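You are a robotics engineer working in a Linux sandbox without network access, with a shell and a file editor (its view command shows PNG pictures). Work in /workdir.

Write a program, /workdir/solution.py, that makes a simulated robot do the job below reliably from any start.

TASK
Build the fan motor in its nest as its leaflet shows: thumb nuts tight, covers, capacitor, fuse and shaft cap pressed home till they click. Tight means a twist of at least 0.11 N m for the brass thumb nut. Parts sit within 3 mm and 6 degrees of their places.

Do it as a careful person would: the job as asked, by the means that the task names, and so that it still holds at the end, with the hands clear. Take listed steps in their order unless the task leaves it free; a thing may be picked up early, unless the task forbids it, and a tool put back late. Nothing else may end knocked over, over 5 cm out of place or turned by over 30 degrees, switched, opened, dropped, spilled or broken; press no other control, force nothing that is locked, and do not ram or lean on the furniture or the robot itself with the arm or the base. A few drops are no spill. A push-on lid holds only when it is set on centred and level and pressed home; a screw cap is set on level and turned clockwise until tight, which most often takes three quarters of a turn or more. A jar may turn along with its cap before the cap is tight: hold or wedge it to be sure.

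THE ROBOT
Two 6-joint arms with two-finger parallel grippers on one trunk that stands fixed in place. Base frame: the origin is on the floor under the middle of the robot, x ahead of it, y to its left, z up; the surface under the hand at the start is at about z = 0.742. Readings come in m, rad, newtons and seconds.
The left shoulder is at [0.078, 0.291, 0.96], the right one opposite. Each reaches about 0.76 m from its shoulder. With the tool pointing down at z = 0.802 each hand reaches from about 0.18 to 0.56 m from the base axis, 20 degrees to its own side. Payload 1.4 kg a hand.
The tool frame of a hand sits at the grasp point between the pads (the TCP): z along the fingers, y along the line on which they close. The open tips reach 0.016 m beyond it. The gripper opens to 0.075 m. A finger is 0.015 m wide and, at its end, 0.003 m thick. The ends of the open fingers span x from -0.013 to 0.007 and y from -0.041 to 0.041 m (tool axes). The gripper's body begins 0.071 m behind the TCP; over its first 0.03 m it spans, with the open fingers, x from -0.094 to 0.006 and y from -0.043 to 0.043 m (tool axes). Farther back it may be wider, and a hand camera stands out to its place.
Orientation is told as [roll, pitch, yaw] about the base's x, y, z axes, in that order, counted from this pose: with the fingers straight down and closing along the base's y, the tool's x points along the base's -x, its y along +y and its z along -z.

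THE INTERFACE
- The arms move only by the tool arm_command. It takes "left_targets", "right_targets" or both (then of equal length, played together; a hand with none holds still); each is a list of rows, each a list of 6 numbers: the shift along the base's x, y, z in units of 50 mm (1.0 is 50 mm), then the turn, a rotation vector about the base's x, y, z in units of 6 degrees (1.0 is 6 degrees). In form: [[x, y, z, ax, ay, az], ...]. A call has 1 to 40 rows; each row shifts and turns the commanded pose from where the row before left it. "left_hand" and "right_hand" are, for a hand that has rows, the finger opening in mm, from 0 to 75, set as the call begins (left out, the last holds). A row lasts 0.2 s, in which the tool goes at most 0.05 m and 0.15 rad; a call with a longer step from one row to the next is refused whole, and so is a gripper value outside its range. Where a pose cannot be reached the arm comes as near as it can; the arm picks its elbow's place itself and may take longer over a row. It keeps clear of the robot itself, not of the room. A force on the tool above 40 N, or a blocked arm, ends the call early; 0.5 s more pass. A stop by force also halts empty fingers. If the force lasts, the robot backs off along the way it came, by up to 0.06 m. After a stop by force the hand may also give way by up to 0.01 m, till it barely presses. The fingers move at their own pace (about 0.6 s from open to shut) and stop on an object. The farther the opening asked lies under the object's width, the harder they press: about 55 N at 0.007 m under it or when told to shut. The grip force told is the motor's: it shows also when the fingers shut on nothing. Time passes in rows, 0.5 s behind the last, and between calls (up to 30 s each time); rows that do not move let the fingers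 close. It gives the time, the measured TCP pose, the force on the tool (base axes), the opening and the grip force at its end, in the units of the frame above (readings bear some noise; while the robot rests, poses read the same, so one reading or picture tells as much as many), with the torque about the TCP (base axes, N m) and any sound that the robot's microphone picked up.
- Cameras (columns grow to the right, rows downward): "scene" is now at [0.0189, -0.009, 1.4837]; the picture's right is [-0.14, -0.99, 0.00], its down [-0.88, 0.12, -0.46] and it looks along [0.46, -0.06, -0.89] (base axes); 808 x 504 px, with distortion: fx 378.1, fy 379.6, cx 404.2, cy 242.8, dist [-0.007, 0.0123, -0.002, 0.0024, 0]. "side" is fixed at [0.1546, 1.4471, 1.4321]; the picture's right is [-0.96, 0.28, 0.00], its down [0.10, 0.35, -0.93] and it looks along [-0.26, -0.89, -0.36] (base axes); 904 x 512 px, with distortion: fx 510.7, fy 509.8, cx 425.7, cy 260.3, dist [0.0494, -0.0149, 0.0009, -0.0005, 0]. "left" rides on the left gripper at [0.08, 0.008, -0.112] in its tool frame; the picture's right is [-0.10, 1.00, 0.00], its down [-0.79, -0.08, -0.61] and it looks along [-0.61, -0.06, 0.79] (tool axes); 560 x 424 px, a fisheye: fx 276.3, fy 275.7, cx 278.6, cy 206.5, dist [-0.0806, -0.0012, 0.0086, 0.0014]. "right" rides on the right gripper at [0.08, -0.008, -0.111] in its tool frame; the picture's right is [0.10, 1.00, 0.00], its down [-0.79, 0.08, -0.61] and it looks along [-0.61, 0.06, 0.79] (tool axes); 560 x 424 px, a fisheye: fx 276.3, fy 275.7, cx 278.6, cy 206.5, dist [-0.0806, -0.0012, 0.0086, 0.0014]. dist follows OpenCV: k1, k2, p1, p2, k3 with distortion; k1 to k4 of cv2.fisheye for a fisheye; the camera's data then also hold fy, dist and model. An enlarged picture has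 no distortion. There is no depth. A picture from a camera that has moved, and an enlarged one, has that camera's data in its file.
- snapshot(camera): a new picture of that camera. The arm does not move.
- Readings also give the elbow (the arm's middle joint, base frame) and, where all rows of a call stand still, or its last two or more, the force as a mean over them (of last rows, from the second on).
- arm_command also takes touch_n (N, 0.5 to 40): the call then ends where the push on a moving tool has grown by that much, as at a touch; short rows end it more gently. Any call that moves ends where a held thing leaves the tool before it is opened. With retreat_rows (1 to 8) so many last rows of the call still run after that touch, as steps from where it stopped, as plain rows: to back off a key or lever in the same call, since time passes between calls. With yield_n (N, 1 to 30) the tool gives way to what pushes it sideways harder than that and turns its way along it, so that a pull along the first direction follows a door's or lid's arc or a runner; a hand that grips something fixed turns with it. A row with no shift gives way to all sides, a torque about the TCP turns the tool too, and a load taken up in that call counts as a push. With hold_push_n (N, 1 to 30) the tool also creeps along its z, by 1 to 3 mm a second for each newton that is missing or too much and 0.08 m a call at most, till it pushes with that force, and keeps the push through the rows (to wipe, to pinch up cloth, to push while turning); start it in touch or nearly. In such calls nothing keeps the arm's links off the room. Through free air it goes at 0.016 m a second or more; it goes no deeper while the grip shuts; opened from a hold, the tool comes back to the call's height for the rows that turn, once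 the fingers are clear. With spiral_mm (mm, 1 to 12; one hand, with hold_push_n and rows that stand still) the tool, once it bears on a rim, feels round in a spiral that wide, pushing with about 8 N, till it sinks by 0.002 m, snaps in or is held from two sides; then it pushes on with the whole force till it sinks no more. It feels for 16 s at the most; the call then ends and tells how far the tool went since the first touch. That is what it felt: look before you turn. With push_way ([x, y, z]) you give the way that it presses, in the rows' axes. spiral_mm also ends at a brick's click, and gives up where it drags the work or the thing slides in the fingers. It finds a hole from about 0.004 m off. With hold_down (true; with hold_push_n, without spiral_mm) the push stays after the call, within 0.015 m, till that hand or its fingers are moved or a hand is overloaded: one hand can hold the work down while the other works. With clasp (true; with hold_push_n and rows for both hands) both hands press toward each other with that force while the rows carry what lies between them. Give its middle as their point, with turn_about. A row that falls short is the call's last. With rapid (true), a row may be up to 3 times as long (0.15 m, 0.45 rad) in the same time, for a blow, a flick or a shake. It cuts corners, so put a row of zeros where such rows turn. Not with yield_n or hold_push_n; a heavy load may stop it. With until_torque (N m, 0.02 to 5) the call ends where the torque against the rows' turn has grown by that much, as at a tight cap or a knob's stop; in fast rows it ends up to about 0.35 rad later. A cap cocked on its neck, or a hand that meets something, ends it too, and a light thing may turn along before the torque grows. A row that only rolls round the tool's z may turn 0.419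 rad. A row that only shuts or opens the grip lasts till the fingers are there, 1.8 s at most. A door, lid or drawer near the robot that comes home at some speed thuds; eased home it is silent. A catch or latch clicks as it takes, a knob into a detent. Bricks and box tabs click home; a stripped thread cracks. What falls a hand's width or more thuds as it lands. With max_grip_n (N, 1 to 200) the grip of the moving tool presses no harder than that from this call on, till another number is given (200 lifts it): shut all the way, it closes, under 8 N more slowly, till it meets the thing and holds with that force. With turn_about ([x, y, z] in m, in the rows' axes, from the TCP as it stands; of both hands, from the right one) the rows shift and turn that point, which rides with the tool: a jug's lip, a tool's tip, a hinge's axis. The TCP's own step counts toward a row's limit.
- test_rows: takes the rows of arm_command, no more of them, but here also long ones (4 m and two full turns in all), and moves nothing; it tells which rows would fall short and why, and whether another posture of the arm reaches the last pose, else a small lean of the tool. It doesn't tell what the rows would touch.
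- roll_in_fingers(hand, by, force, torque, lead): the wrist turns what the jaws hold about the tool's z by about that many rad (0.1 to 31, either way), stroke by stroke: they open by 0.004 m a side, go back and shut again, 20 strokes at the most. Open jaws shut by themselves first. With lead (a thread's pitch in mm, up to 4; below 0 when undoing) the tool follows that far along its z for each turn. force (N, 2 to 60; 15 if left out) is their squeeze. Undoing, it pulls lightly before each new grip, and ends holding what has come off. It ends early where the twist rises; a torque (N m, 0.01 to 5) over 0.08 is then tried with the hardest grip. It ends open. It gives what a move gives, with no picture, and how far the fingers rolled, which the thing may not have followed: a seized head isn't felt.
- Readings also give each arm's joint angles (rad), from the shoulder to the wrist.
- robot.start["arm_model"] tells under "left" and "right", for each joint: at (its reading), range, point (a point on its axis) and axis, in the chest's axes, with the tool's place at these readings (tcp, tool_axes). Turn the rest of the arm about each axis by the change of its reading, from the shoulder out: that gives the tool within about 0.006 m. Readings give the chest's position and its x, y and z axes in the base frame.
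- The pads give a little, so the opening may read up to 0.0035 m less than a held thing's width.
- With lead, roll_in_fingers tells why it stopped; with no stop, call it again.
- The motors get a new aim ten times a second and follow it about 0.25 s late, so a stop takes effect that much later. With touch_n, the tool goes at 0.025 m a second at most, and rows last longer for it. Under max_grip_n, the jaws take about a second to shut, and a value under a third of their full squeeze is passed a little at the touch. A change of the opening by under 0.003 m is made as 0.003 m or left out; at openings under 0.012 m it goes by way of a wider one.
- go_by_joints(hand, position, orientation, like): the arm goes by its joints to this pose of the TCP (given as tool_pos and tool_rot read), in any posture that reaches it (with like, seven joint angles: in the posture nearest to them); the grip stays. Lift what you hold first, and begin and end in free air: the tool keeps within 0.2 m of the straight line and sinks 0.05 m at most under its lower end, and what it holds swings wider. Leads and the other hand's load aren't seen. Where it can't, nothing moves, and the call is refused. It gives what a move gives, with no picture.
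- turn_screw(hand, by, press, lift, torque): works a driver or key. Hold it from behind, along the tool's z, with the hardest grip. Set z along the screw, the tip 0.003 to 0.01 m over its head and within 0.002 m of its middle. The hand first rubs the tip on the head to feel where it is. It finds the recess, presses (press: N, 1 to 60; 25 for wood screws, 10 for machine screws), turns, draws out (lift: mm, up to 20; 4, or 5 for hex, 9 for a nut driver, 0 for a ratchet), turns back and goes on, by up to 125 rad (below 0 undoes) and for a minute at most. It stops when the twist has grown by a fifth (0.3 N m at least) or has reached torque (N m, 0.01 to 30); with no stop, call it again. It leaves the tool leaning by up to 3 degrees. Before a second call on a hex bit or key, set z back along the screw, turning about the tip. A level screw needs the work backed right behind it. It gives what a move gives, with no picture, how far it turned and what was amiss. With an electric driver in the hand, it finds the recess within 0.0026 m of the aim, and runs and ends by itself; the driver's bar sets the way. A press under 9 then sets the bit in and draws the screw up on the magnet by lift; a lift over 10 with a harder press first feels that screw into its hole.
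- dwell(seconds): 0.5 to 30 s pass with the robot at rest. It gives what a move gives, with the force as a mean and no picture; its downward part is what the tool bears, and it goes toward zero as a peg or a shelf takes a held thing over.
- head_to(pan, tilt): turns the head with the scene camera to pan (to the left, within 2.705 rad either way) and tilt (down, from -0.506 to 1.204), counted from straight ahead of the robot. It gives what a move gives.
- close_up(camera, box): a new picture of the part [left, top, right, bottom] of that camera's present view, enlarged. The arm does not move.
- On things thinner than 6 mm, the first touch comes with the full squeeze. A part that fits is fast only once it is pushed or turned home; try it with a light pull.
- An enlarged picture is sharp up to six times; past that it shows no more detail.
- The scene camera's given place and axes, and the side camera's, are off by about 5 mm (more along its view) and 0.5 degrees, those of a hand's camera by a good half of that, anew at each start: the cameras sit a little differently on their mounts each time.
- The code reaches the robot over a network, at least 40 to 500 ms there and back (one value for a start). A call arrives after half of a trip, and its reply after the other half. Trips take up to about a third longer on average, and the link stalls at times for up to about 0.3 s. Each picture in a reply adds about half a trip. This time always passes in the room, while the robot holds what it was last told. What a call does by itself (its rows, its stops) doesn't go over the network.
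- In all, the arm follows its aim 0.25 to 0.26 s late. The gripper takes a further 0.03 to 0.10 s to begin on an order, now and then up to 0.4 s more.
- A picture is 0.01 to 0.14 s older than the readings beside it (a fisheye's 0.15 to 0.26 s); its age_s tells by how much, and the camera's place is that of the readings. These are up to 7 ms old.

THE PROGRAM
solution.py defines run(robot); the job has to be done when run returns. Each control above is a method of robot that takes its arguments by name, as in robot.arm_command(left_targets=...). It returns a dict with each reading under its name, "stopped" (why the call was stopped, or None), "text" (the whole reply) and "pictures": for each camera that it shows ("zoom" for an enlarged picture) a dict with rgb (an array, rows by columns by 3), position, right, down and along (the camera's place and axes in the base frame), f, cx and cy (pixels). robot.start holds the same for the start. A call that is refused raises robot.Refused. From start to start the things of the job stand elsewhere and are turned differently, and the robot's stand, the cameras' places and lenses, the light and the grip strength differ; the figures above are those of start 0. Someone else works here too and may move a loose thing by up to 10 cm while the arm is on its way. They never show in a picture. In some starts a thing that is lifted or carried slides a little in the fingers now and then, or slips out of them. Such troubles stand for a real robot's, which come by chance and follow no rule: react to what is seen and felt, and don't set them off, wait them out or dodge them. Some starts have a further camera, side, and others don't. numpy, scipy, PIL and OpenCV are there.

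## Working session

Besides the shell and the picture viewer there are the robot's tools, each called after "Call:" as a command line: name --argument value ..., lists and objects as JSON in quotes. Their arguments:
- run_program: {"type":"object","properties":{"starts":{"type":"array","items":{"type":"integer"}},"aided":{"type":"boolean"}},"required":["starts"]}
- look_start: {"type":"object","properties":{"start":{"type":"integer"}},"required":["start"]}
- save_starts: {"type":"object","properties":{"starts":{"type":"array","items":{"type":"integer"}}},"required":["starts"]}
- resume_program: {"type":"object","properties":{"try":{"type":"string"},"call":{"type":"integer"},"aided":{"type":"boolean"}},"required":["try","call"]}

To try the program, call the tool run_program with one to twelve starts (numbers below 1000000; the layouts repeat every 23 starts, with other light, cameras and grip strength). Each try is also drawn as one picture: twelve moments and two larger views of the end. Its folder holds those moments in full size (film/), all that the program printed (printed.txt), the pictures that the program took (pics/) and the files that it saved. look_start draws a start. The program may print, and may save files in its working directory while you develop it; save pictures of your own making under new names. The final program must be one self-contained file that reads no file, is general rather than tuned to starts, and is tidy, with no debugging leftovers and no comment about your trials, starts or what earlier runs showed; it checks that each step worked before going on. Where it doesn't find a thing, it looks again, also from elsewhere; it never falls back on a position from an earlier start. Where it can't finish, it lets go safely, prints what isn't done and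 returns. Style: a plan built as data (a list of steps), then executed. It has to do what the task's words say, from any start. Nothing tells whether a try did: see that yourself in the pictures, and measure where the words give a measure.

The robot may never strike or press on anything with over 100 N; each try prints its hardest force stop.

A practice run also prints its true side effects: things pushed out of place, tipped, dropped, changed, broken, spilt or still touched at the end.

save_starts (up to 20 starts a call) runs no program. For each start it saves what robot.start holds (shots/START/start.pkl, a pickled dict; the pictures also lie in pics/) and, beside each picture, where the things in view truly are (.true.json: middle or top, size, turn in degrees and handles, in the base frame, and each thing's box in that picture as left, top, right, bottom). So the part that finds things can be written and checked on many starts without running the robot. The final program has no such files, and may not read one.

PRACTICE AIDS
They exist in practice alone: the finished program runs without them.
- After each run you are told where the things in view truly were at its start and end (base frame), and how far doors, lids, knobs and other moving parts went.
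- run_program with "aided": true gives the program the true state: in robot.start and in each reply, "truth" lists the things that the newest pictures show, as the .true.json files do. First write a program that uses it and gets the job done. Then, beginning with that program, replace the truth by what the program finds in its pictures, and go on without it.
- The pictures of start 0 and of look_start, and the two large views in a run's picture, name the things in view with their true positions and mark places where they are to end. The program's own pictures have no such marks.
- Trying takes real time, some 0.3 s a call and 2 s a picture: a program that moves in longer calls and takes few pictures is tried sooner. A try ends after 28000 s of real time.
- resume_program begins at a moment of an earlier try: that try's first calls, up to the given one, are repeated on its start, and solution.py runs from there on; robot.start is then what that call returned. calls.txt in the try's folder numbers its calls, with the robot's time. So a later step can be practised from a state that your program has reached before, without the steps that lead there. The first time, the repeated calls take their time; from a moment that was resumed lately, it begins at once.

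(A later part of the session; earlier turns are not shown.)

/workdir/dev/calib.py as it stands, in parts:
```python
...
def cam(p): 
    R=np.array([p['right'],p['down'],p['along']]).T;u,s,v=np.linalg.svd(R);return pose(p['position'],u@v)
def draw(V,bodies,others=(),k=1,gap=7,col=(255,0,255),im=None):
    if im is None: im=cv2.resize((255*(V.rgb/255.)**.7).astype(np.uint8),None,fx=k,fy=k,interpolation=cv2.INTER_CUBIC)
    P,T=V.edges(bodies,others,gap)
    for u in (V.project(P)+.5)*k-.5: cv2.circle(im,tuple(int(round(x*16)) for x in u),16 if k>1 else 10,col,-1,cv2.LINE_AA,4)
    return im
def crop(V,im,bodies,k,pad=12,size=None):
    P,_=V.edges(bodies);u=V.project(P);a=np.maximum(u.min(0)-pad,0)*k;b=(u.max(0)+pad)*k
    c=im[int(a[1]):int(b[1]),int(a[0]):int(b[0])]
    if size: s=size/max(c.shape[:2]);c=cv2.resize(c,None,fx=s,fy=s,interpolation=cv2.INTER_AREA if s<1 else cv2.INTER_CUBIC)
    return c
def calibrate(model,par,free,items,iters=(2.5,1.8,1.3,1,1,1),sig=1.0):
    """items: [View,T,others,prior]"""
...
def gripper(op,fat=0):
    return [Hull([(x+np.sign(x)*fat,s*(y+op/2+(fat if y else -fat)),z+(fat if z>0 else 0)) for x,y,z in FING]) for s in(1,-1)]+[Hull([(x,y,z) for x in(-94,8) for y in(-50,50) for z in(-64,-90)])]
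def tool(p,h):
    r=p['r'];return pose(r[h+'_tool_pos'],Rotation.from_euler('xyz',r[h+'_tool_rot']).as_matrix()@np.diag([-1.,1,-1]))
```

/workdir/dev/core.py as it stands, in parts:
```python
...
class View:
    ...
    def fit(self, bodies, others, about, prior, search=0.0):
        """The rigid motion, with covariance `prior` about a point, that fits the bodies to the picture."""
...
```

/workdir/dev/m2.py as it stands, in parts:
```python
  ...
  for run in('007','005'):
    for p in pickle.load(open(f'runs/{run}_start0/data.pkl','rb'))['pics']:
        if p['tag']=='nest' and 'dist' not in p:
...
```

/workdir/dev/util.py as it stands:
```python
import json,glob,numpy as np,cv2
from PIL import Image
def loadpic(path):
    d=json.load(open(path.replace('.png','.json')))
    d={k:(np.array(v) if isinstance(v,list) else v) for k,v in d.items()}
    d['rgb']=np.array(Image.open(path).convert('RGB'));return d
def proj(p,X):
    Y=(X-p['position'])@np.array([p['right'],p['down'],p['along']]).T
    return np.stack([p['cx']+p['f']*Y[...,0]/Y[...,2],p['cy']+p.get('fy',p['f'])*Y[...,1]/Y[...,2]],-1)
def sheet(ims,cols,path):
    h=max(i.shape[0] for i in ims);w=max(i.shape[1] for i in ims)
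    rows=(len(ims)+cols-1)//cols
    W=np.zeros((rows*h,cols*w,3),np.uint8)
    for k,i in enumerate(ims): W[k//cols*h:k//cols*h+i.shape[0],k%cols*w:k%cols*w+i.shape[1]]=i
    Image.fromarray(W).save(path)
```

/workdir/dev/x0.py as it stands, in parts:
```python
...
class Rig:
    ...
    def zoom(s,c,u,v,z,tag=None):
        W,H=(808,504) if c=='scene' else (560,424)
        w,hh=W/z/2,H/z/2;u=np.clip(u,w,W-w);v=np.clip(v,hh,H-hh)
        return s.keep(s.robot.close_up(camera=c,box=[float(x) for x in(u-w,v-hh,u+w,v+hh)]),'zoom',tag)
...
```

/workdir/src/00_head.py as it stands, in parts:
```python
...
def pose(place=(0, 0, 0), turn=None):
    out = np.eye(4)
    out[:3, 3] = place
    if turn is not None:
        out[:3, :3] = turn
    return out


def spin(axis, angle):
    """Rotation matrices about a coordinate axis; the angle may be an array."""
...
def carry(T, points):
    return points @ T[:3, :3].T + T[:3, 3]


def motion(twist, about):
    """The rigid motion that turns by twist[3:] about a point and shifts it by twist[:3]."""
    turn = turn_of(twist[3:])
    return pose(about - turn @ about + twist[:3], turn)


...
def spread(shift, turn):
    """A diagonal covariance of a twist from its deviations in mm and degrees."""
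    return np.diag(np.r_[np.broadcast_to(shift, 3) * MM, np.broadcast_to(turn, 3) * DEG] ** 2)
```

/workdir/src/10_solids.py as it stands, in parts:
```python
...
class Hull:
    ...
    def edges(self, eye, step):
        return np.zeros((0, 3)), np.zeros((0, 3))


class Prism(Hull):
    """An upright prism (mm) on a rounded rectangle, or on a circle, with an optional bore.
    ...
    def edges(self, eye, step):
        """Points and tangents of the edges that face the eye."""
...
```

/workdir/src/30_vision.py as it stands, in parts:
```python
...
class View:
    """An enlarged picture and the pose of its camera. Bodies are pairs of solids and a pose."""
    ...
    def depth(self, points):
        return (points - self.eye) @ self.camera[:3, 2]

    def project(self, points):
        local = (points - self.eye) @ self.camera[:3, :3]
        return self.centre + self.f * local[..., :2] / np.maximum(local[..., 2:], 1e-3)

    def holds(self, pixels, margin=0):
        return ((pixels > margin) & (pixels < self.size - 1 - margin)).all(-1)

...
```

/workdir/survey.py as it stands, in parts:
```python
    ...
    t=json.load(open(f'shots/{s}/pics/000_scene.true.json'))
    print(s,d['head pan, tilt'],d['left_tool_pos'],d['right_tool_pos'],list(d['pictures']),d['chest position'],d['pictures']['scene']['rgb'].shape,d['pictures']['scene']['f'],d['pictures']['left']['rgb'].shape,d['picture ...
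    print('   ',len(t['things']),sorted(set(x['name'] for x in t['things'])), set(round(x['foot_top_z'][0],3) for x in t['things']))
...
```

View /workdir/pics/a.png

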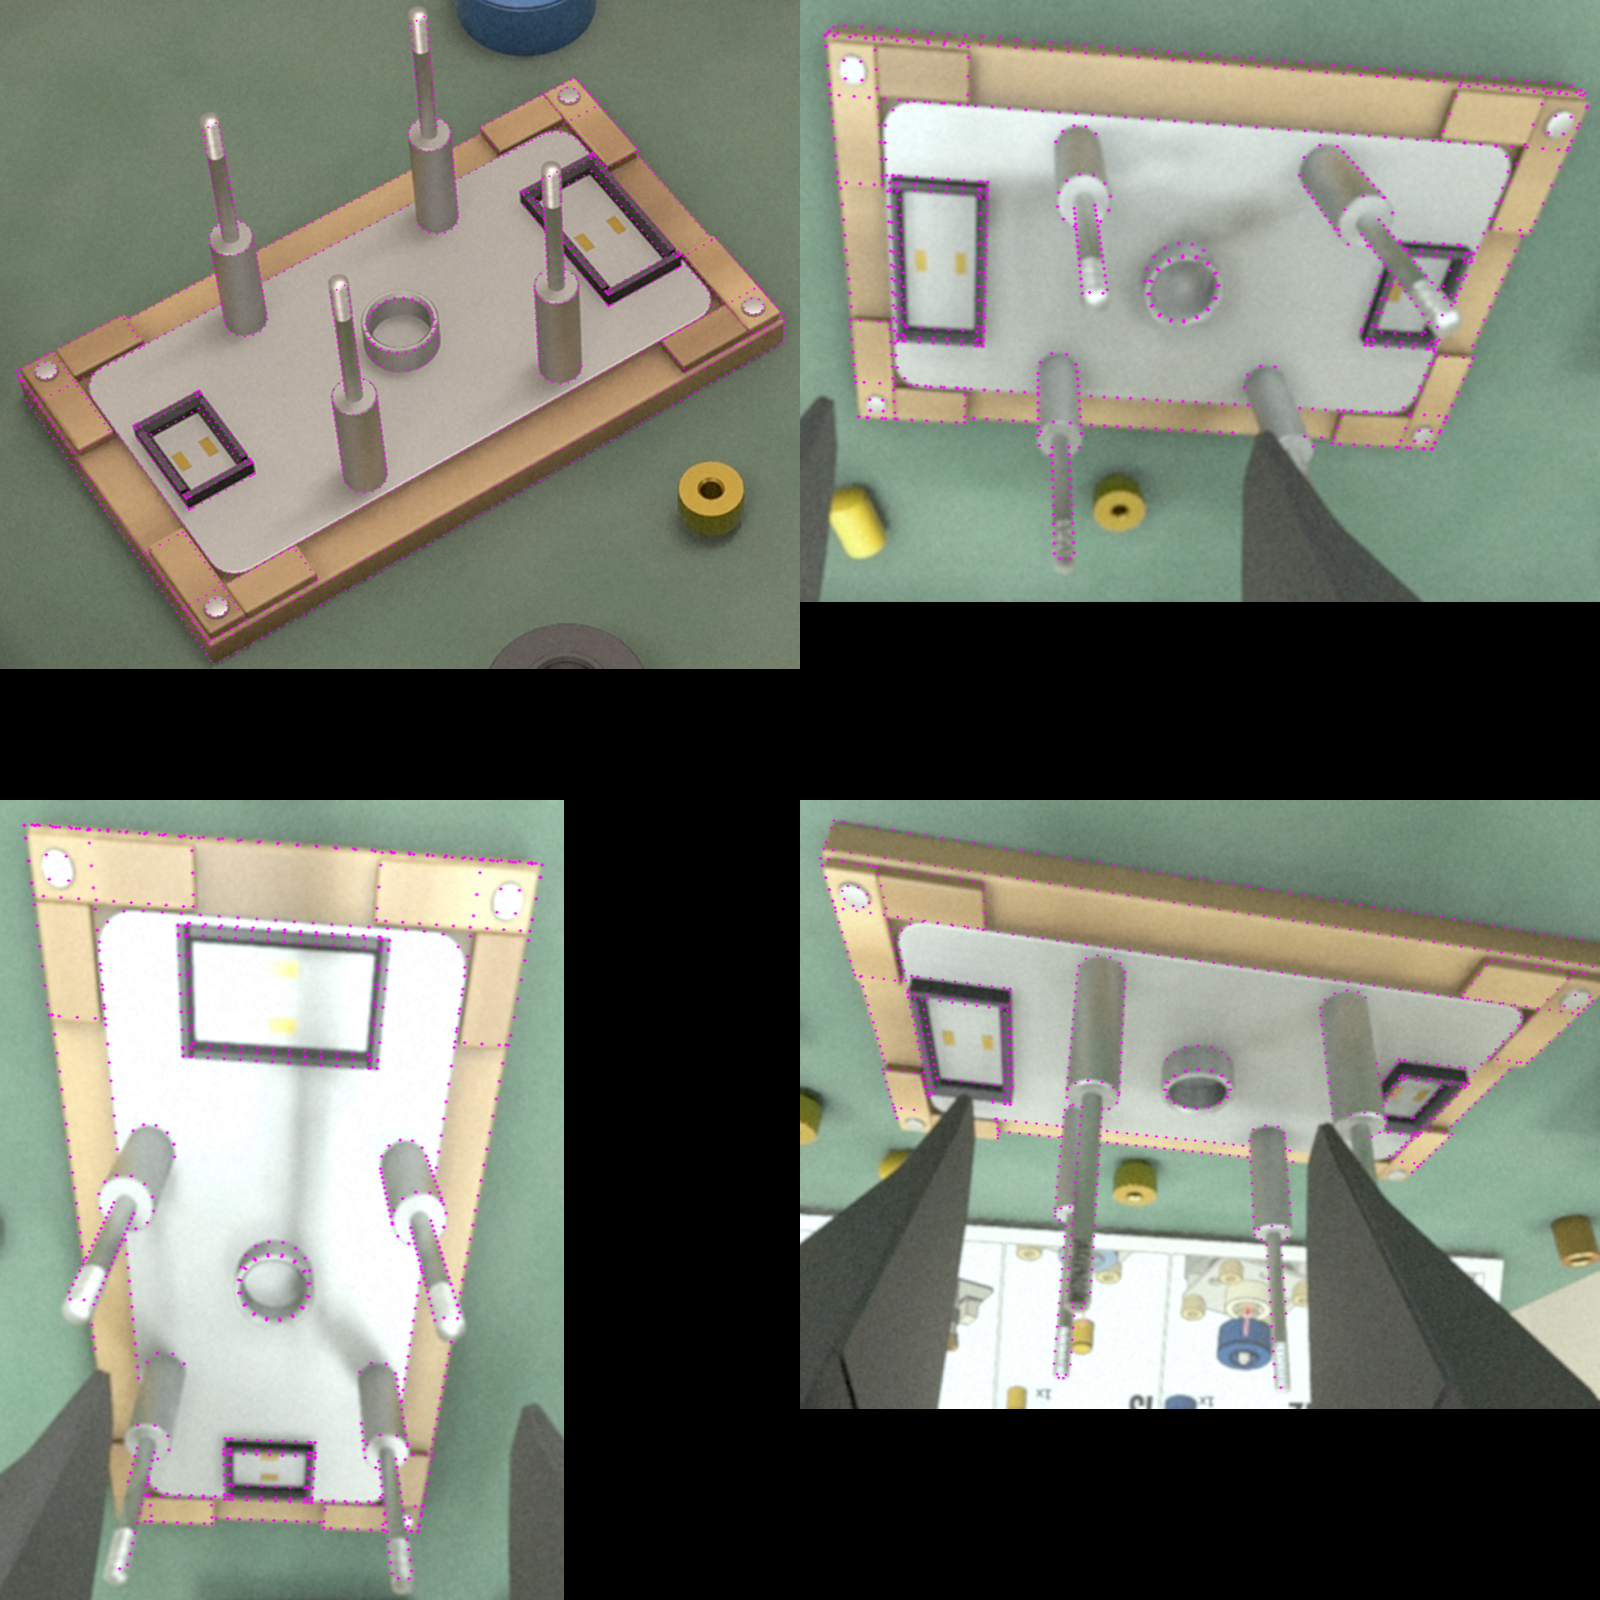

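```bash
cd /workdir; cat > dev/m3.py <<'E'
from calib import *
O=lambda p:type('o',(),p)
def ring(p):
    g=O(p);return [Prism(g.r,(0,g.h),bore=g.i,fillet=g.f,mouth=g.m)]
def cover(p):
    g=O(p);return [Prism(g.r,(0,g.h),bore=g.i,fillet=g.f,shows='tbsT'),Prism(g.r2,(g.h,25),bore=g.i2,shows='tT')]
def stator(p):
    g=O(p);return [Prism(40,(g.z0,g.z1),g.c,bore=g.i,shows='tbsT'),Prism(g.co,(g.z1,42),bore=g.ci,fillet=g.f,shows='t'),Prism(g.co,(0,g.z0),bore=g.ci,shows='')]+[Prism(g.hr,(g.z1-.1,g.z1),at=(a*g.s,b*g.s),shows='t') for a in(1,-1) for b in(1,-1)]
def shield(p):
    g=O(p);S=[Prism(40,(g.z0,g.z1),g.c,shows='tb'),Prism(g.bo,(g.z1,29),bore=g.bi,shows='tbsT')]
    for a,b in((1,1),(1,-1),(-1,1),(-1,-1)):S+=[Prism(g.hr,(g.z1-.1,g.z1),at=(a*g.s,b*g.s),shows='t'),Prism(g.lr,(0,g.z0),at=(a*g.s,b*g.s),shows='bs'),Prism(g.vr,(g.z1-.1,g.z1),at=((a+b)*g.v/2,(a-b)*g.v/2),shows='t')]
    return S
def rotor(p):
    g=O(p);return [Prism(g.sr,(0,g.z0),shows='s'),Prism(22.5,(g.z0,g.z1),fillet=g.f),Prism(g.sr,(g.z1,135),fillet=.5,shows='ts')]
def box(p):
    g=O(p);return [Prism((g.x,g.y),(0,g.z),g.f,fillet=g.f)]
def cap(p):
    g=O(p);return [Prism(g.r,(-g.l,g.l),fillet=g.f)]
def stand(p):
    g=O(p);return [Prism(g.r,(0,g.z0),fillet=.5),Prism(g.r2,(g.z0,g.z1),bore=g.i,fillet=.5)]
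Z=lambda x,y,a=0:pose((x,y,.742),spin(2,np.radians(a)))
M=dict(spacer=(ring,dict(r=8,h=12,i=4.7,f=.01,m=0),'h i',[Z(.456,-.113)]),
 bush=(ring,dict(r=8,h=20,i=4.5,f=.3,m=0),'h i f',[Z(.33,.227),Z(.535,.214)]),
 felt=(ring,dict(r=18,h=16,i=11,f=.3,m=0),'h i f',[Z(.327,.165),Z(.258,.174)]),
 nut=(ring,dict(r=9,h=14,i=3.5,f=.01,m=0),'h i',[Z(.5,-.114),Z(.524,.01),Z(.311,-.07),Z(.532,-.271)]),
 cover=(cover,dict(r=21,h=23,i=4.7,f=.5,r2=10.3,i2=8.8),'h i f r2 i2',[Z(.31,.086),Z(.259,-.18)]),
 stator=(stator,dict(z0=9,z1=33,c=8,i=24,co=34,ci=25,f=4,hr=3,s=31.5),'z0 z1 c i co hr s',[Z(.415,.197,93)]),
 shield=(shield,dict(z0=18,z1=21,c=8,bo=10.3,bi=8.7,hr=3,s=31.5,lr=6,vr=5,v=28),'z0 z1 c bo bi hr s lr vr v',[Z(.378,-.149,-91)]),
 rotor=(rotor,dict(sr=4,z0=40,z1=62,f=.5),'sr z0 z1',[Z(.228,-.089)]),
 capacitor=(box,dict(x=19,y=15,z=18,f=.8),'y z f',[Z(.289,.002,65-90+90)]),
 fuse=(box,dict(x=11,y=12,z=14,f=.8),'x y z',[Z(.417,-.262,0)]),
 cap=(cap,dict(r=7,l=11,f=.8),'r l',[Z(.542,-.077,15)@pose((0,0,.007),spin(1,np.pi/2))]),
 stand=(stand,dict(r=32,z0=8,r2=25,z1=50,i=4.5),'r z0 r2 z1 i',[Z(.51,-.177)]))
PICS=[p for run in('007','005') for p in pickle.load(open(f'runs/{run}_start0/data.pkl','rb'))['pics'] if 'dist' not in p and not p['tag'].startswith('grip')]
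NEST=[Prism((92,52),(0,12),1,shows='')]+[Prism(5,(12,100),at=(a*31.5,b*31.5),shows='') for a in(1,-1) for b in(1,-1)]
ims=[]
for name in sys.argv[1:]:
    fn,par,free,Ts=M[name];S=fn(par);items=[]
    for p in PICS+[loadpic(f) for f in sorted(glob.glob('runs/004_start0/pics/*zoom.png'))]:
        V=View(p,cam(p));oth=[(NEST,Z(.44,.017,90))];hand='r' in p
        if hand:
            h='left' if np.linalg.norm(p['position']-p['r']['left_tool_pos'])<.15 else 'right';oth+=[(gripper(75,3),tool(p,h))]
        for T in Ts:
            c=carry(T,S[0].middle);size=V.f*S[0].radius/max(V.depth(c),.01)
            if not V.holds(V.project(c),size*.8) or size<(28 if hand else 14) or V.depth(c)<.03:continue
            if len(V.edges([(S,T)],oth)[0])<.8*len(V.edges([(S,T)])[0]):continue
            pr=spread(5,1.5) if hand else spread(4,.7)
            if name in('fuse','cap'):pr=spread(4,(1.5,1.5,8))
            f=V.fit([(S,T)],oth,c,pr,.014)
            if f.support>.45:items.append([V,f.motion@T,oth,pr,size])
    items.sort(key=lambda i:-i[4]);items=[i[:4] for i in items[:10]]
    print(name,len(items),end=' ');par=calibrate(fn,par,free.split(),items,iters=(3,2,1.5,1.2,1,1),sig=2);S=fn(par)
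    for V,T,o,_ in items[:2]:ims.append(crop(V,draw(V,[(S,T)],o,3),[(S,T)],3,size=330))
sheet(ims,6,'pics/a.png')
E
time python3 dev/m3.py spacer bush felt nut cover stator shield rotor capacitor fuse cap stand
```

```text
spacer 1 h=11.11(0.20) i=4.59(0.03)
support [0.99]
bush 4 h=19.30(0.21) i=4.50(0.04) f=-0.45(0.14)
support [0.9  1.   0.93 0.96]
felt 10 h=15.43(0.08) i=11.29(0.04) f=-0.17(0.05)
support [1.   1.   1.   0.96 0.93 1.   1.   0.96 1.   0.93]
nut 10 h=13.80(0.10) i=3.68(0.03)
support [0.7  0.77 0.85 0.75 0.89 0.83 0.85 0.87 0.82 0.89]
cover 10 h=23.60(0.05) i=5.00(0.03) f=0.52(0.13) r2=10.73(0.03) i2=9.09(0.03)
support [0.69 0.82 0.64 0.87 0.8  0.85 0.84 0.88 0.83 0.85]
stator 10 z0=12.08(0.46) z1=34.18(0.42) c=7.88(0.21) i=23.63(0.07) co=33.11(1.17) hr=2.77(0.06) s=31.57(0.07)
support [0.79 0.56 0.82 0.6  0.79 0.63 0.63 0.74 0.62 0.55]
shield 8 z0=17.77(0.10) z1=20.48(0.06) c=8.36(0.15) bo=10.04(0.04) bi=8.77(0.05) hr=2.70(0.04) s=31.41(0.04) lr=5.88(0.08) vr=5.10(0.03) v=28.96(0.04)
support [0.81 0.82 0.93 0.95 0.94 0.86 0.92 0.75]
rotor 4 sr=3.56(0.04) z0=37.18(0.67) z1=60.37(0.61)
support [0.77 0.86 0.85 0.83]
capacitor 0 y=15.00(2.00) z=18.00(2.00) f=0.80(2.00)
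support []
fuse 4 x=11.07(0.05) y=12.09(0.06) z=13.37(0.10)
support [0.98 0.98 0.9  0.94]
cap 5 r=7.22(0.03) l=10.54(0.05)
support [0.84 0.92 0.88 0.9  0.8 ]
stand 9 r=33.36(0.07) z0=7.84(0.13) r2=26.12(0.06) z1=44.83(0.16) i=4.84(0.08)
support [0.94 0.89 0.92 0.92 0.95 0.95 0.9  0.99 0.93]
real	0m18.006s
user	0m17.762s
sys	0m0.427s
```

View /workdir/pics/a.png

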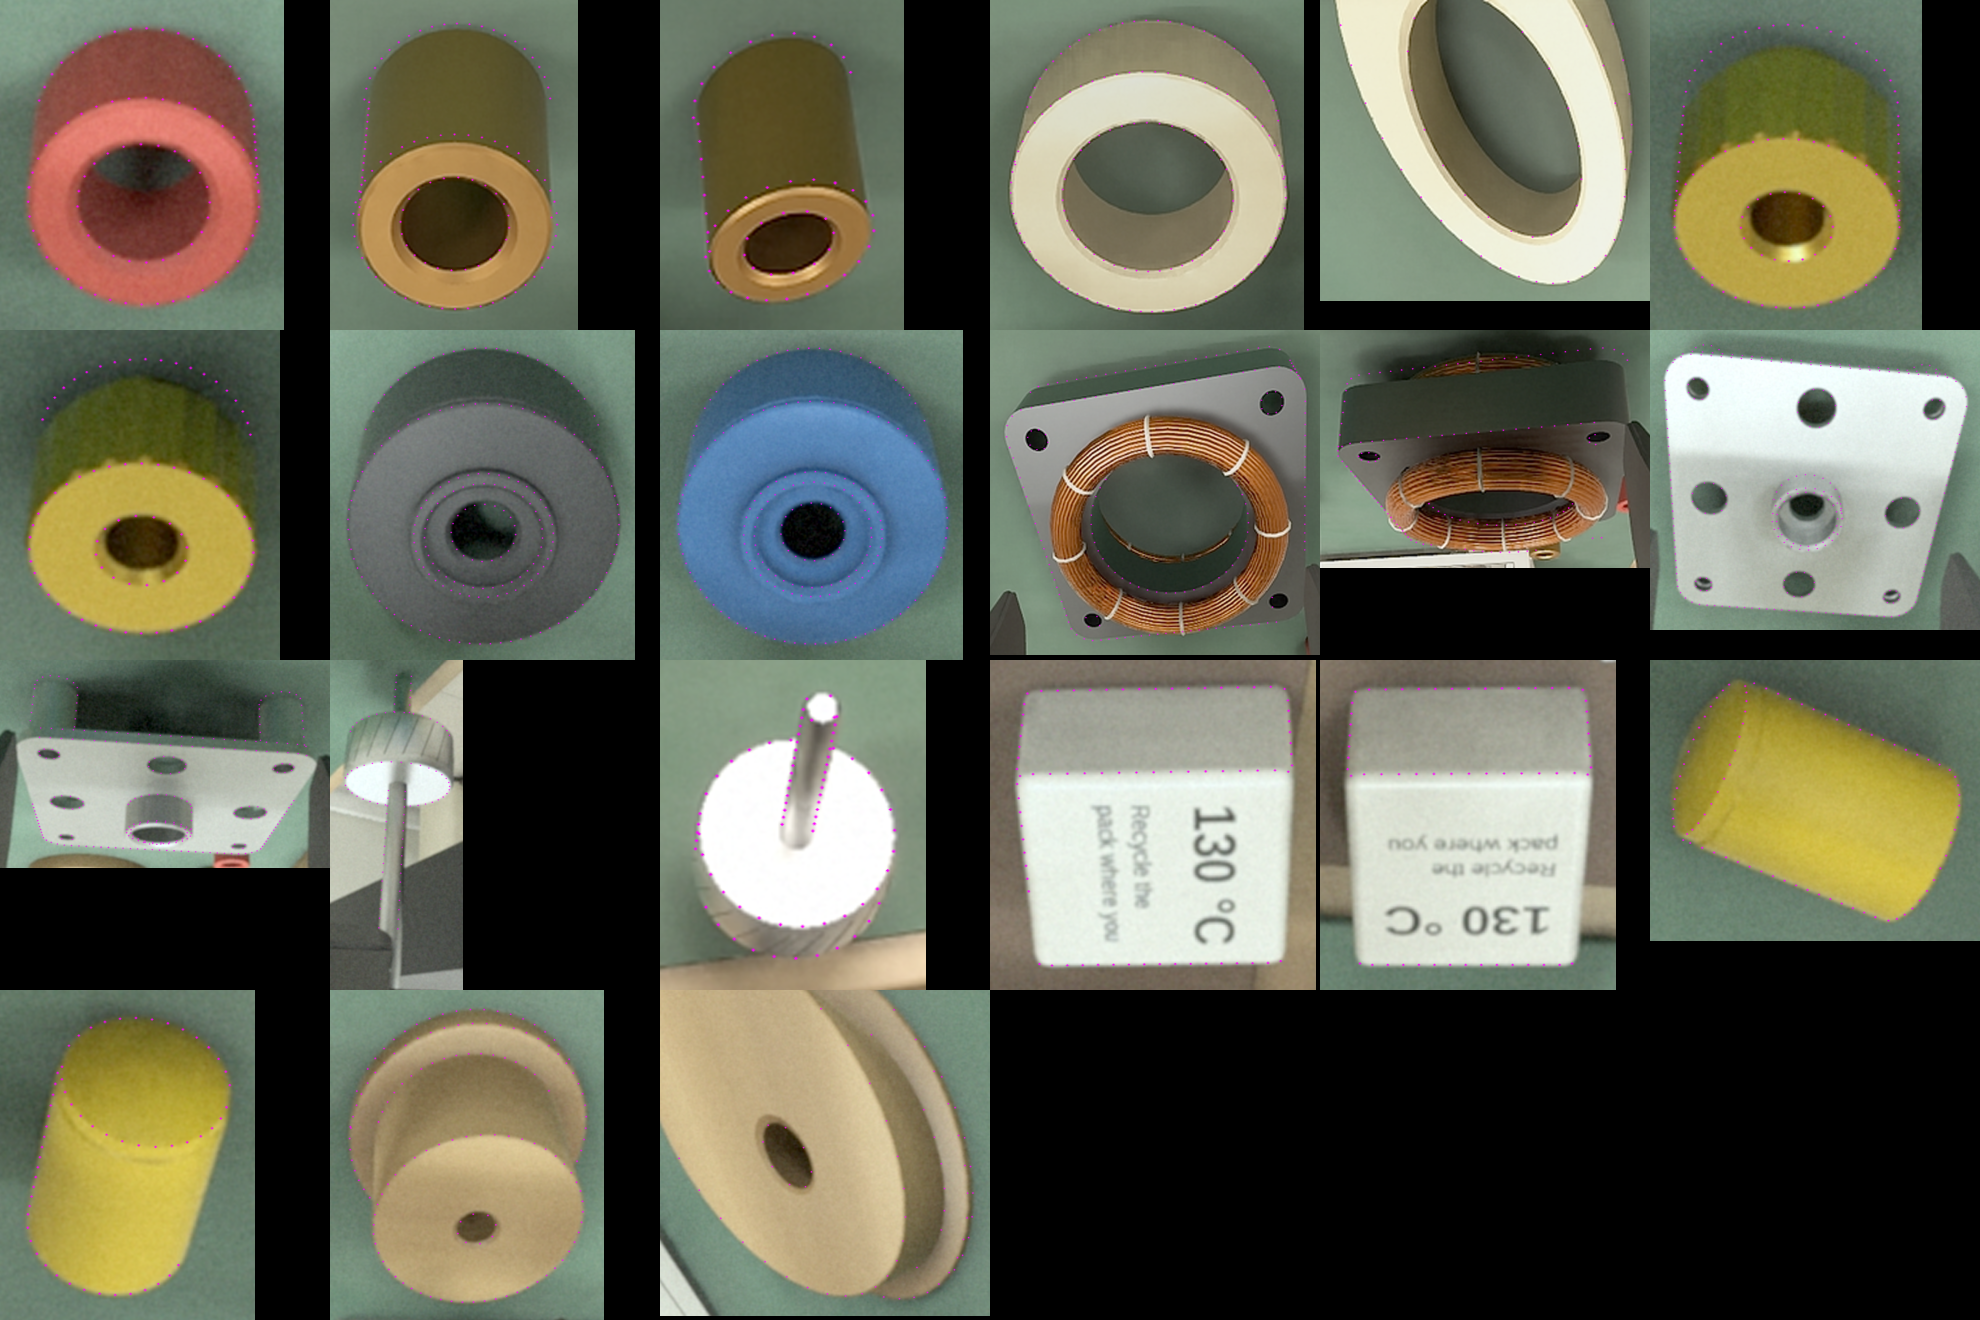

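```bash
cd /workdir && ls && ls dev src runs
```

```text
dev
pics
runs
shots
solution.py
src
start0
survey.py
survey2.py
dev:
__pycache__
a1.py
a2.py
a3.py
build.py
calib.py
core.py
kin0.py
m1.py
m2.py
m3.py
mock0.py
nest.pkl
ortho.py
reach.py
util.py
x0.py

runs:
002_start1
003_start1
004_start0
004_start10
004_start2
004_start3
004_start4
004_start5
004_start6
004_start7
004_start8
004_start9
005_start0
006_start0
006_start7
007_start0
007_start7
008_start0

src:
00_head.py
10_solids.py
30_vision.py
```

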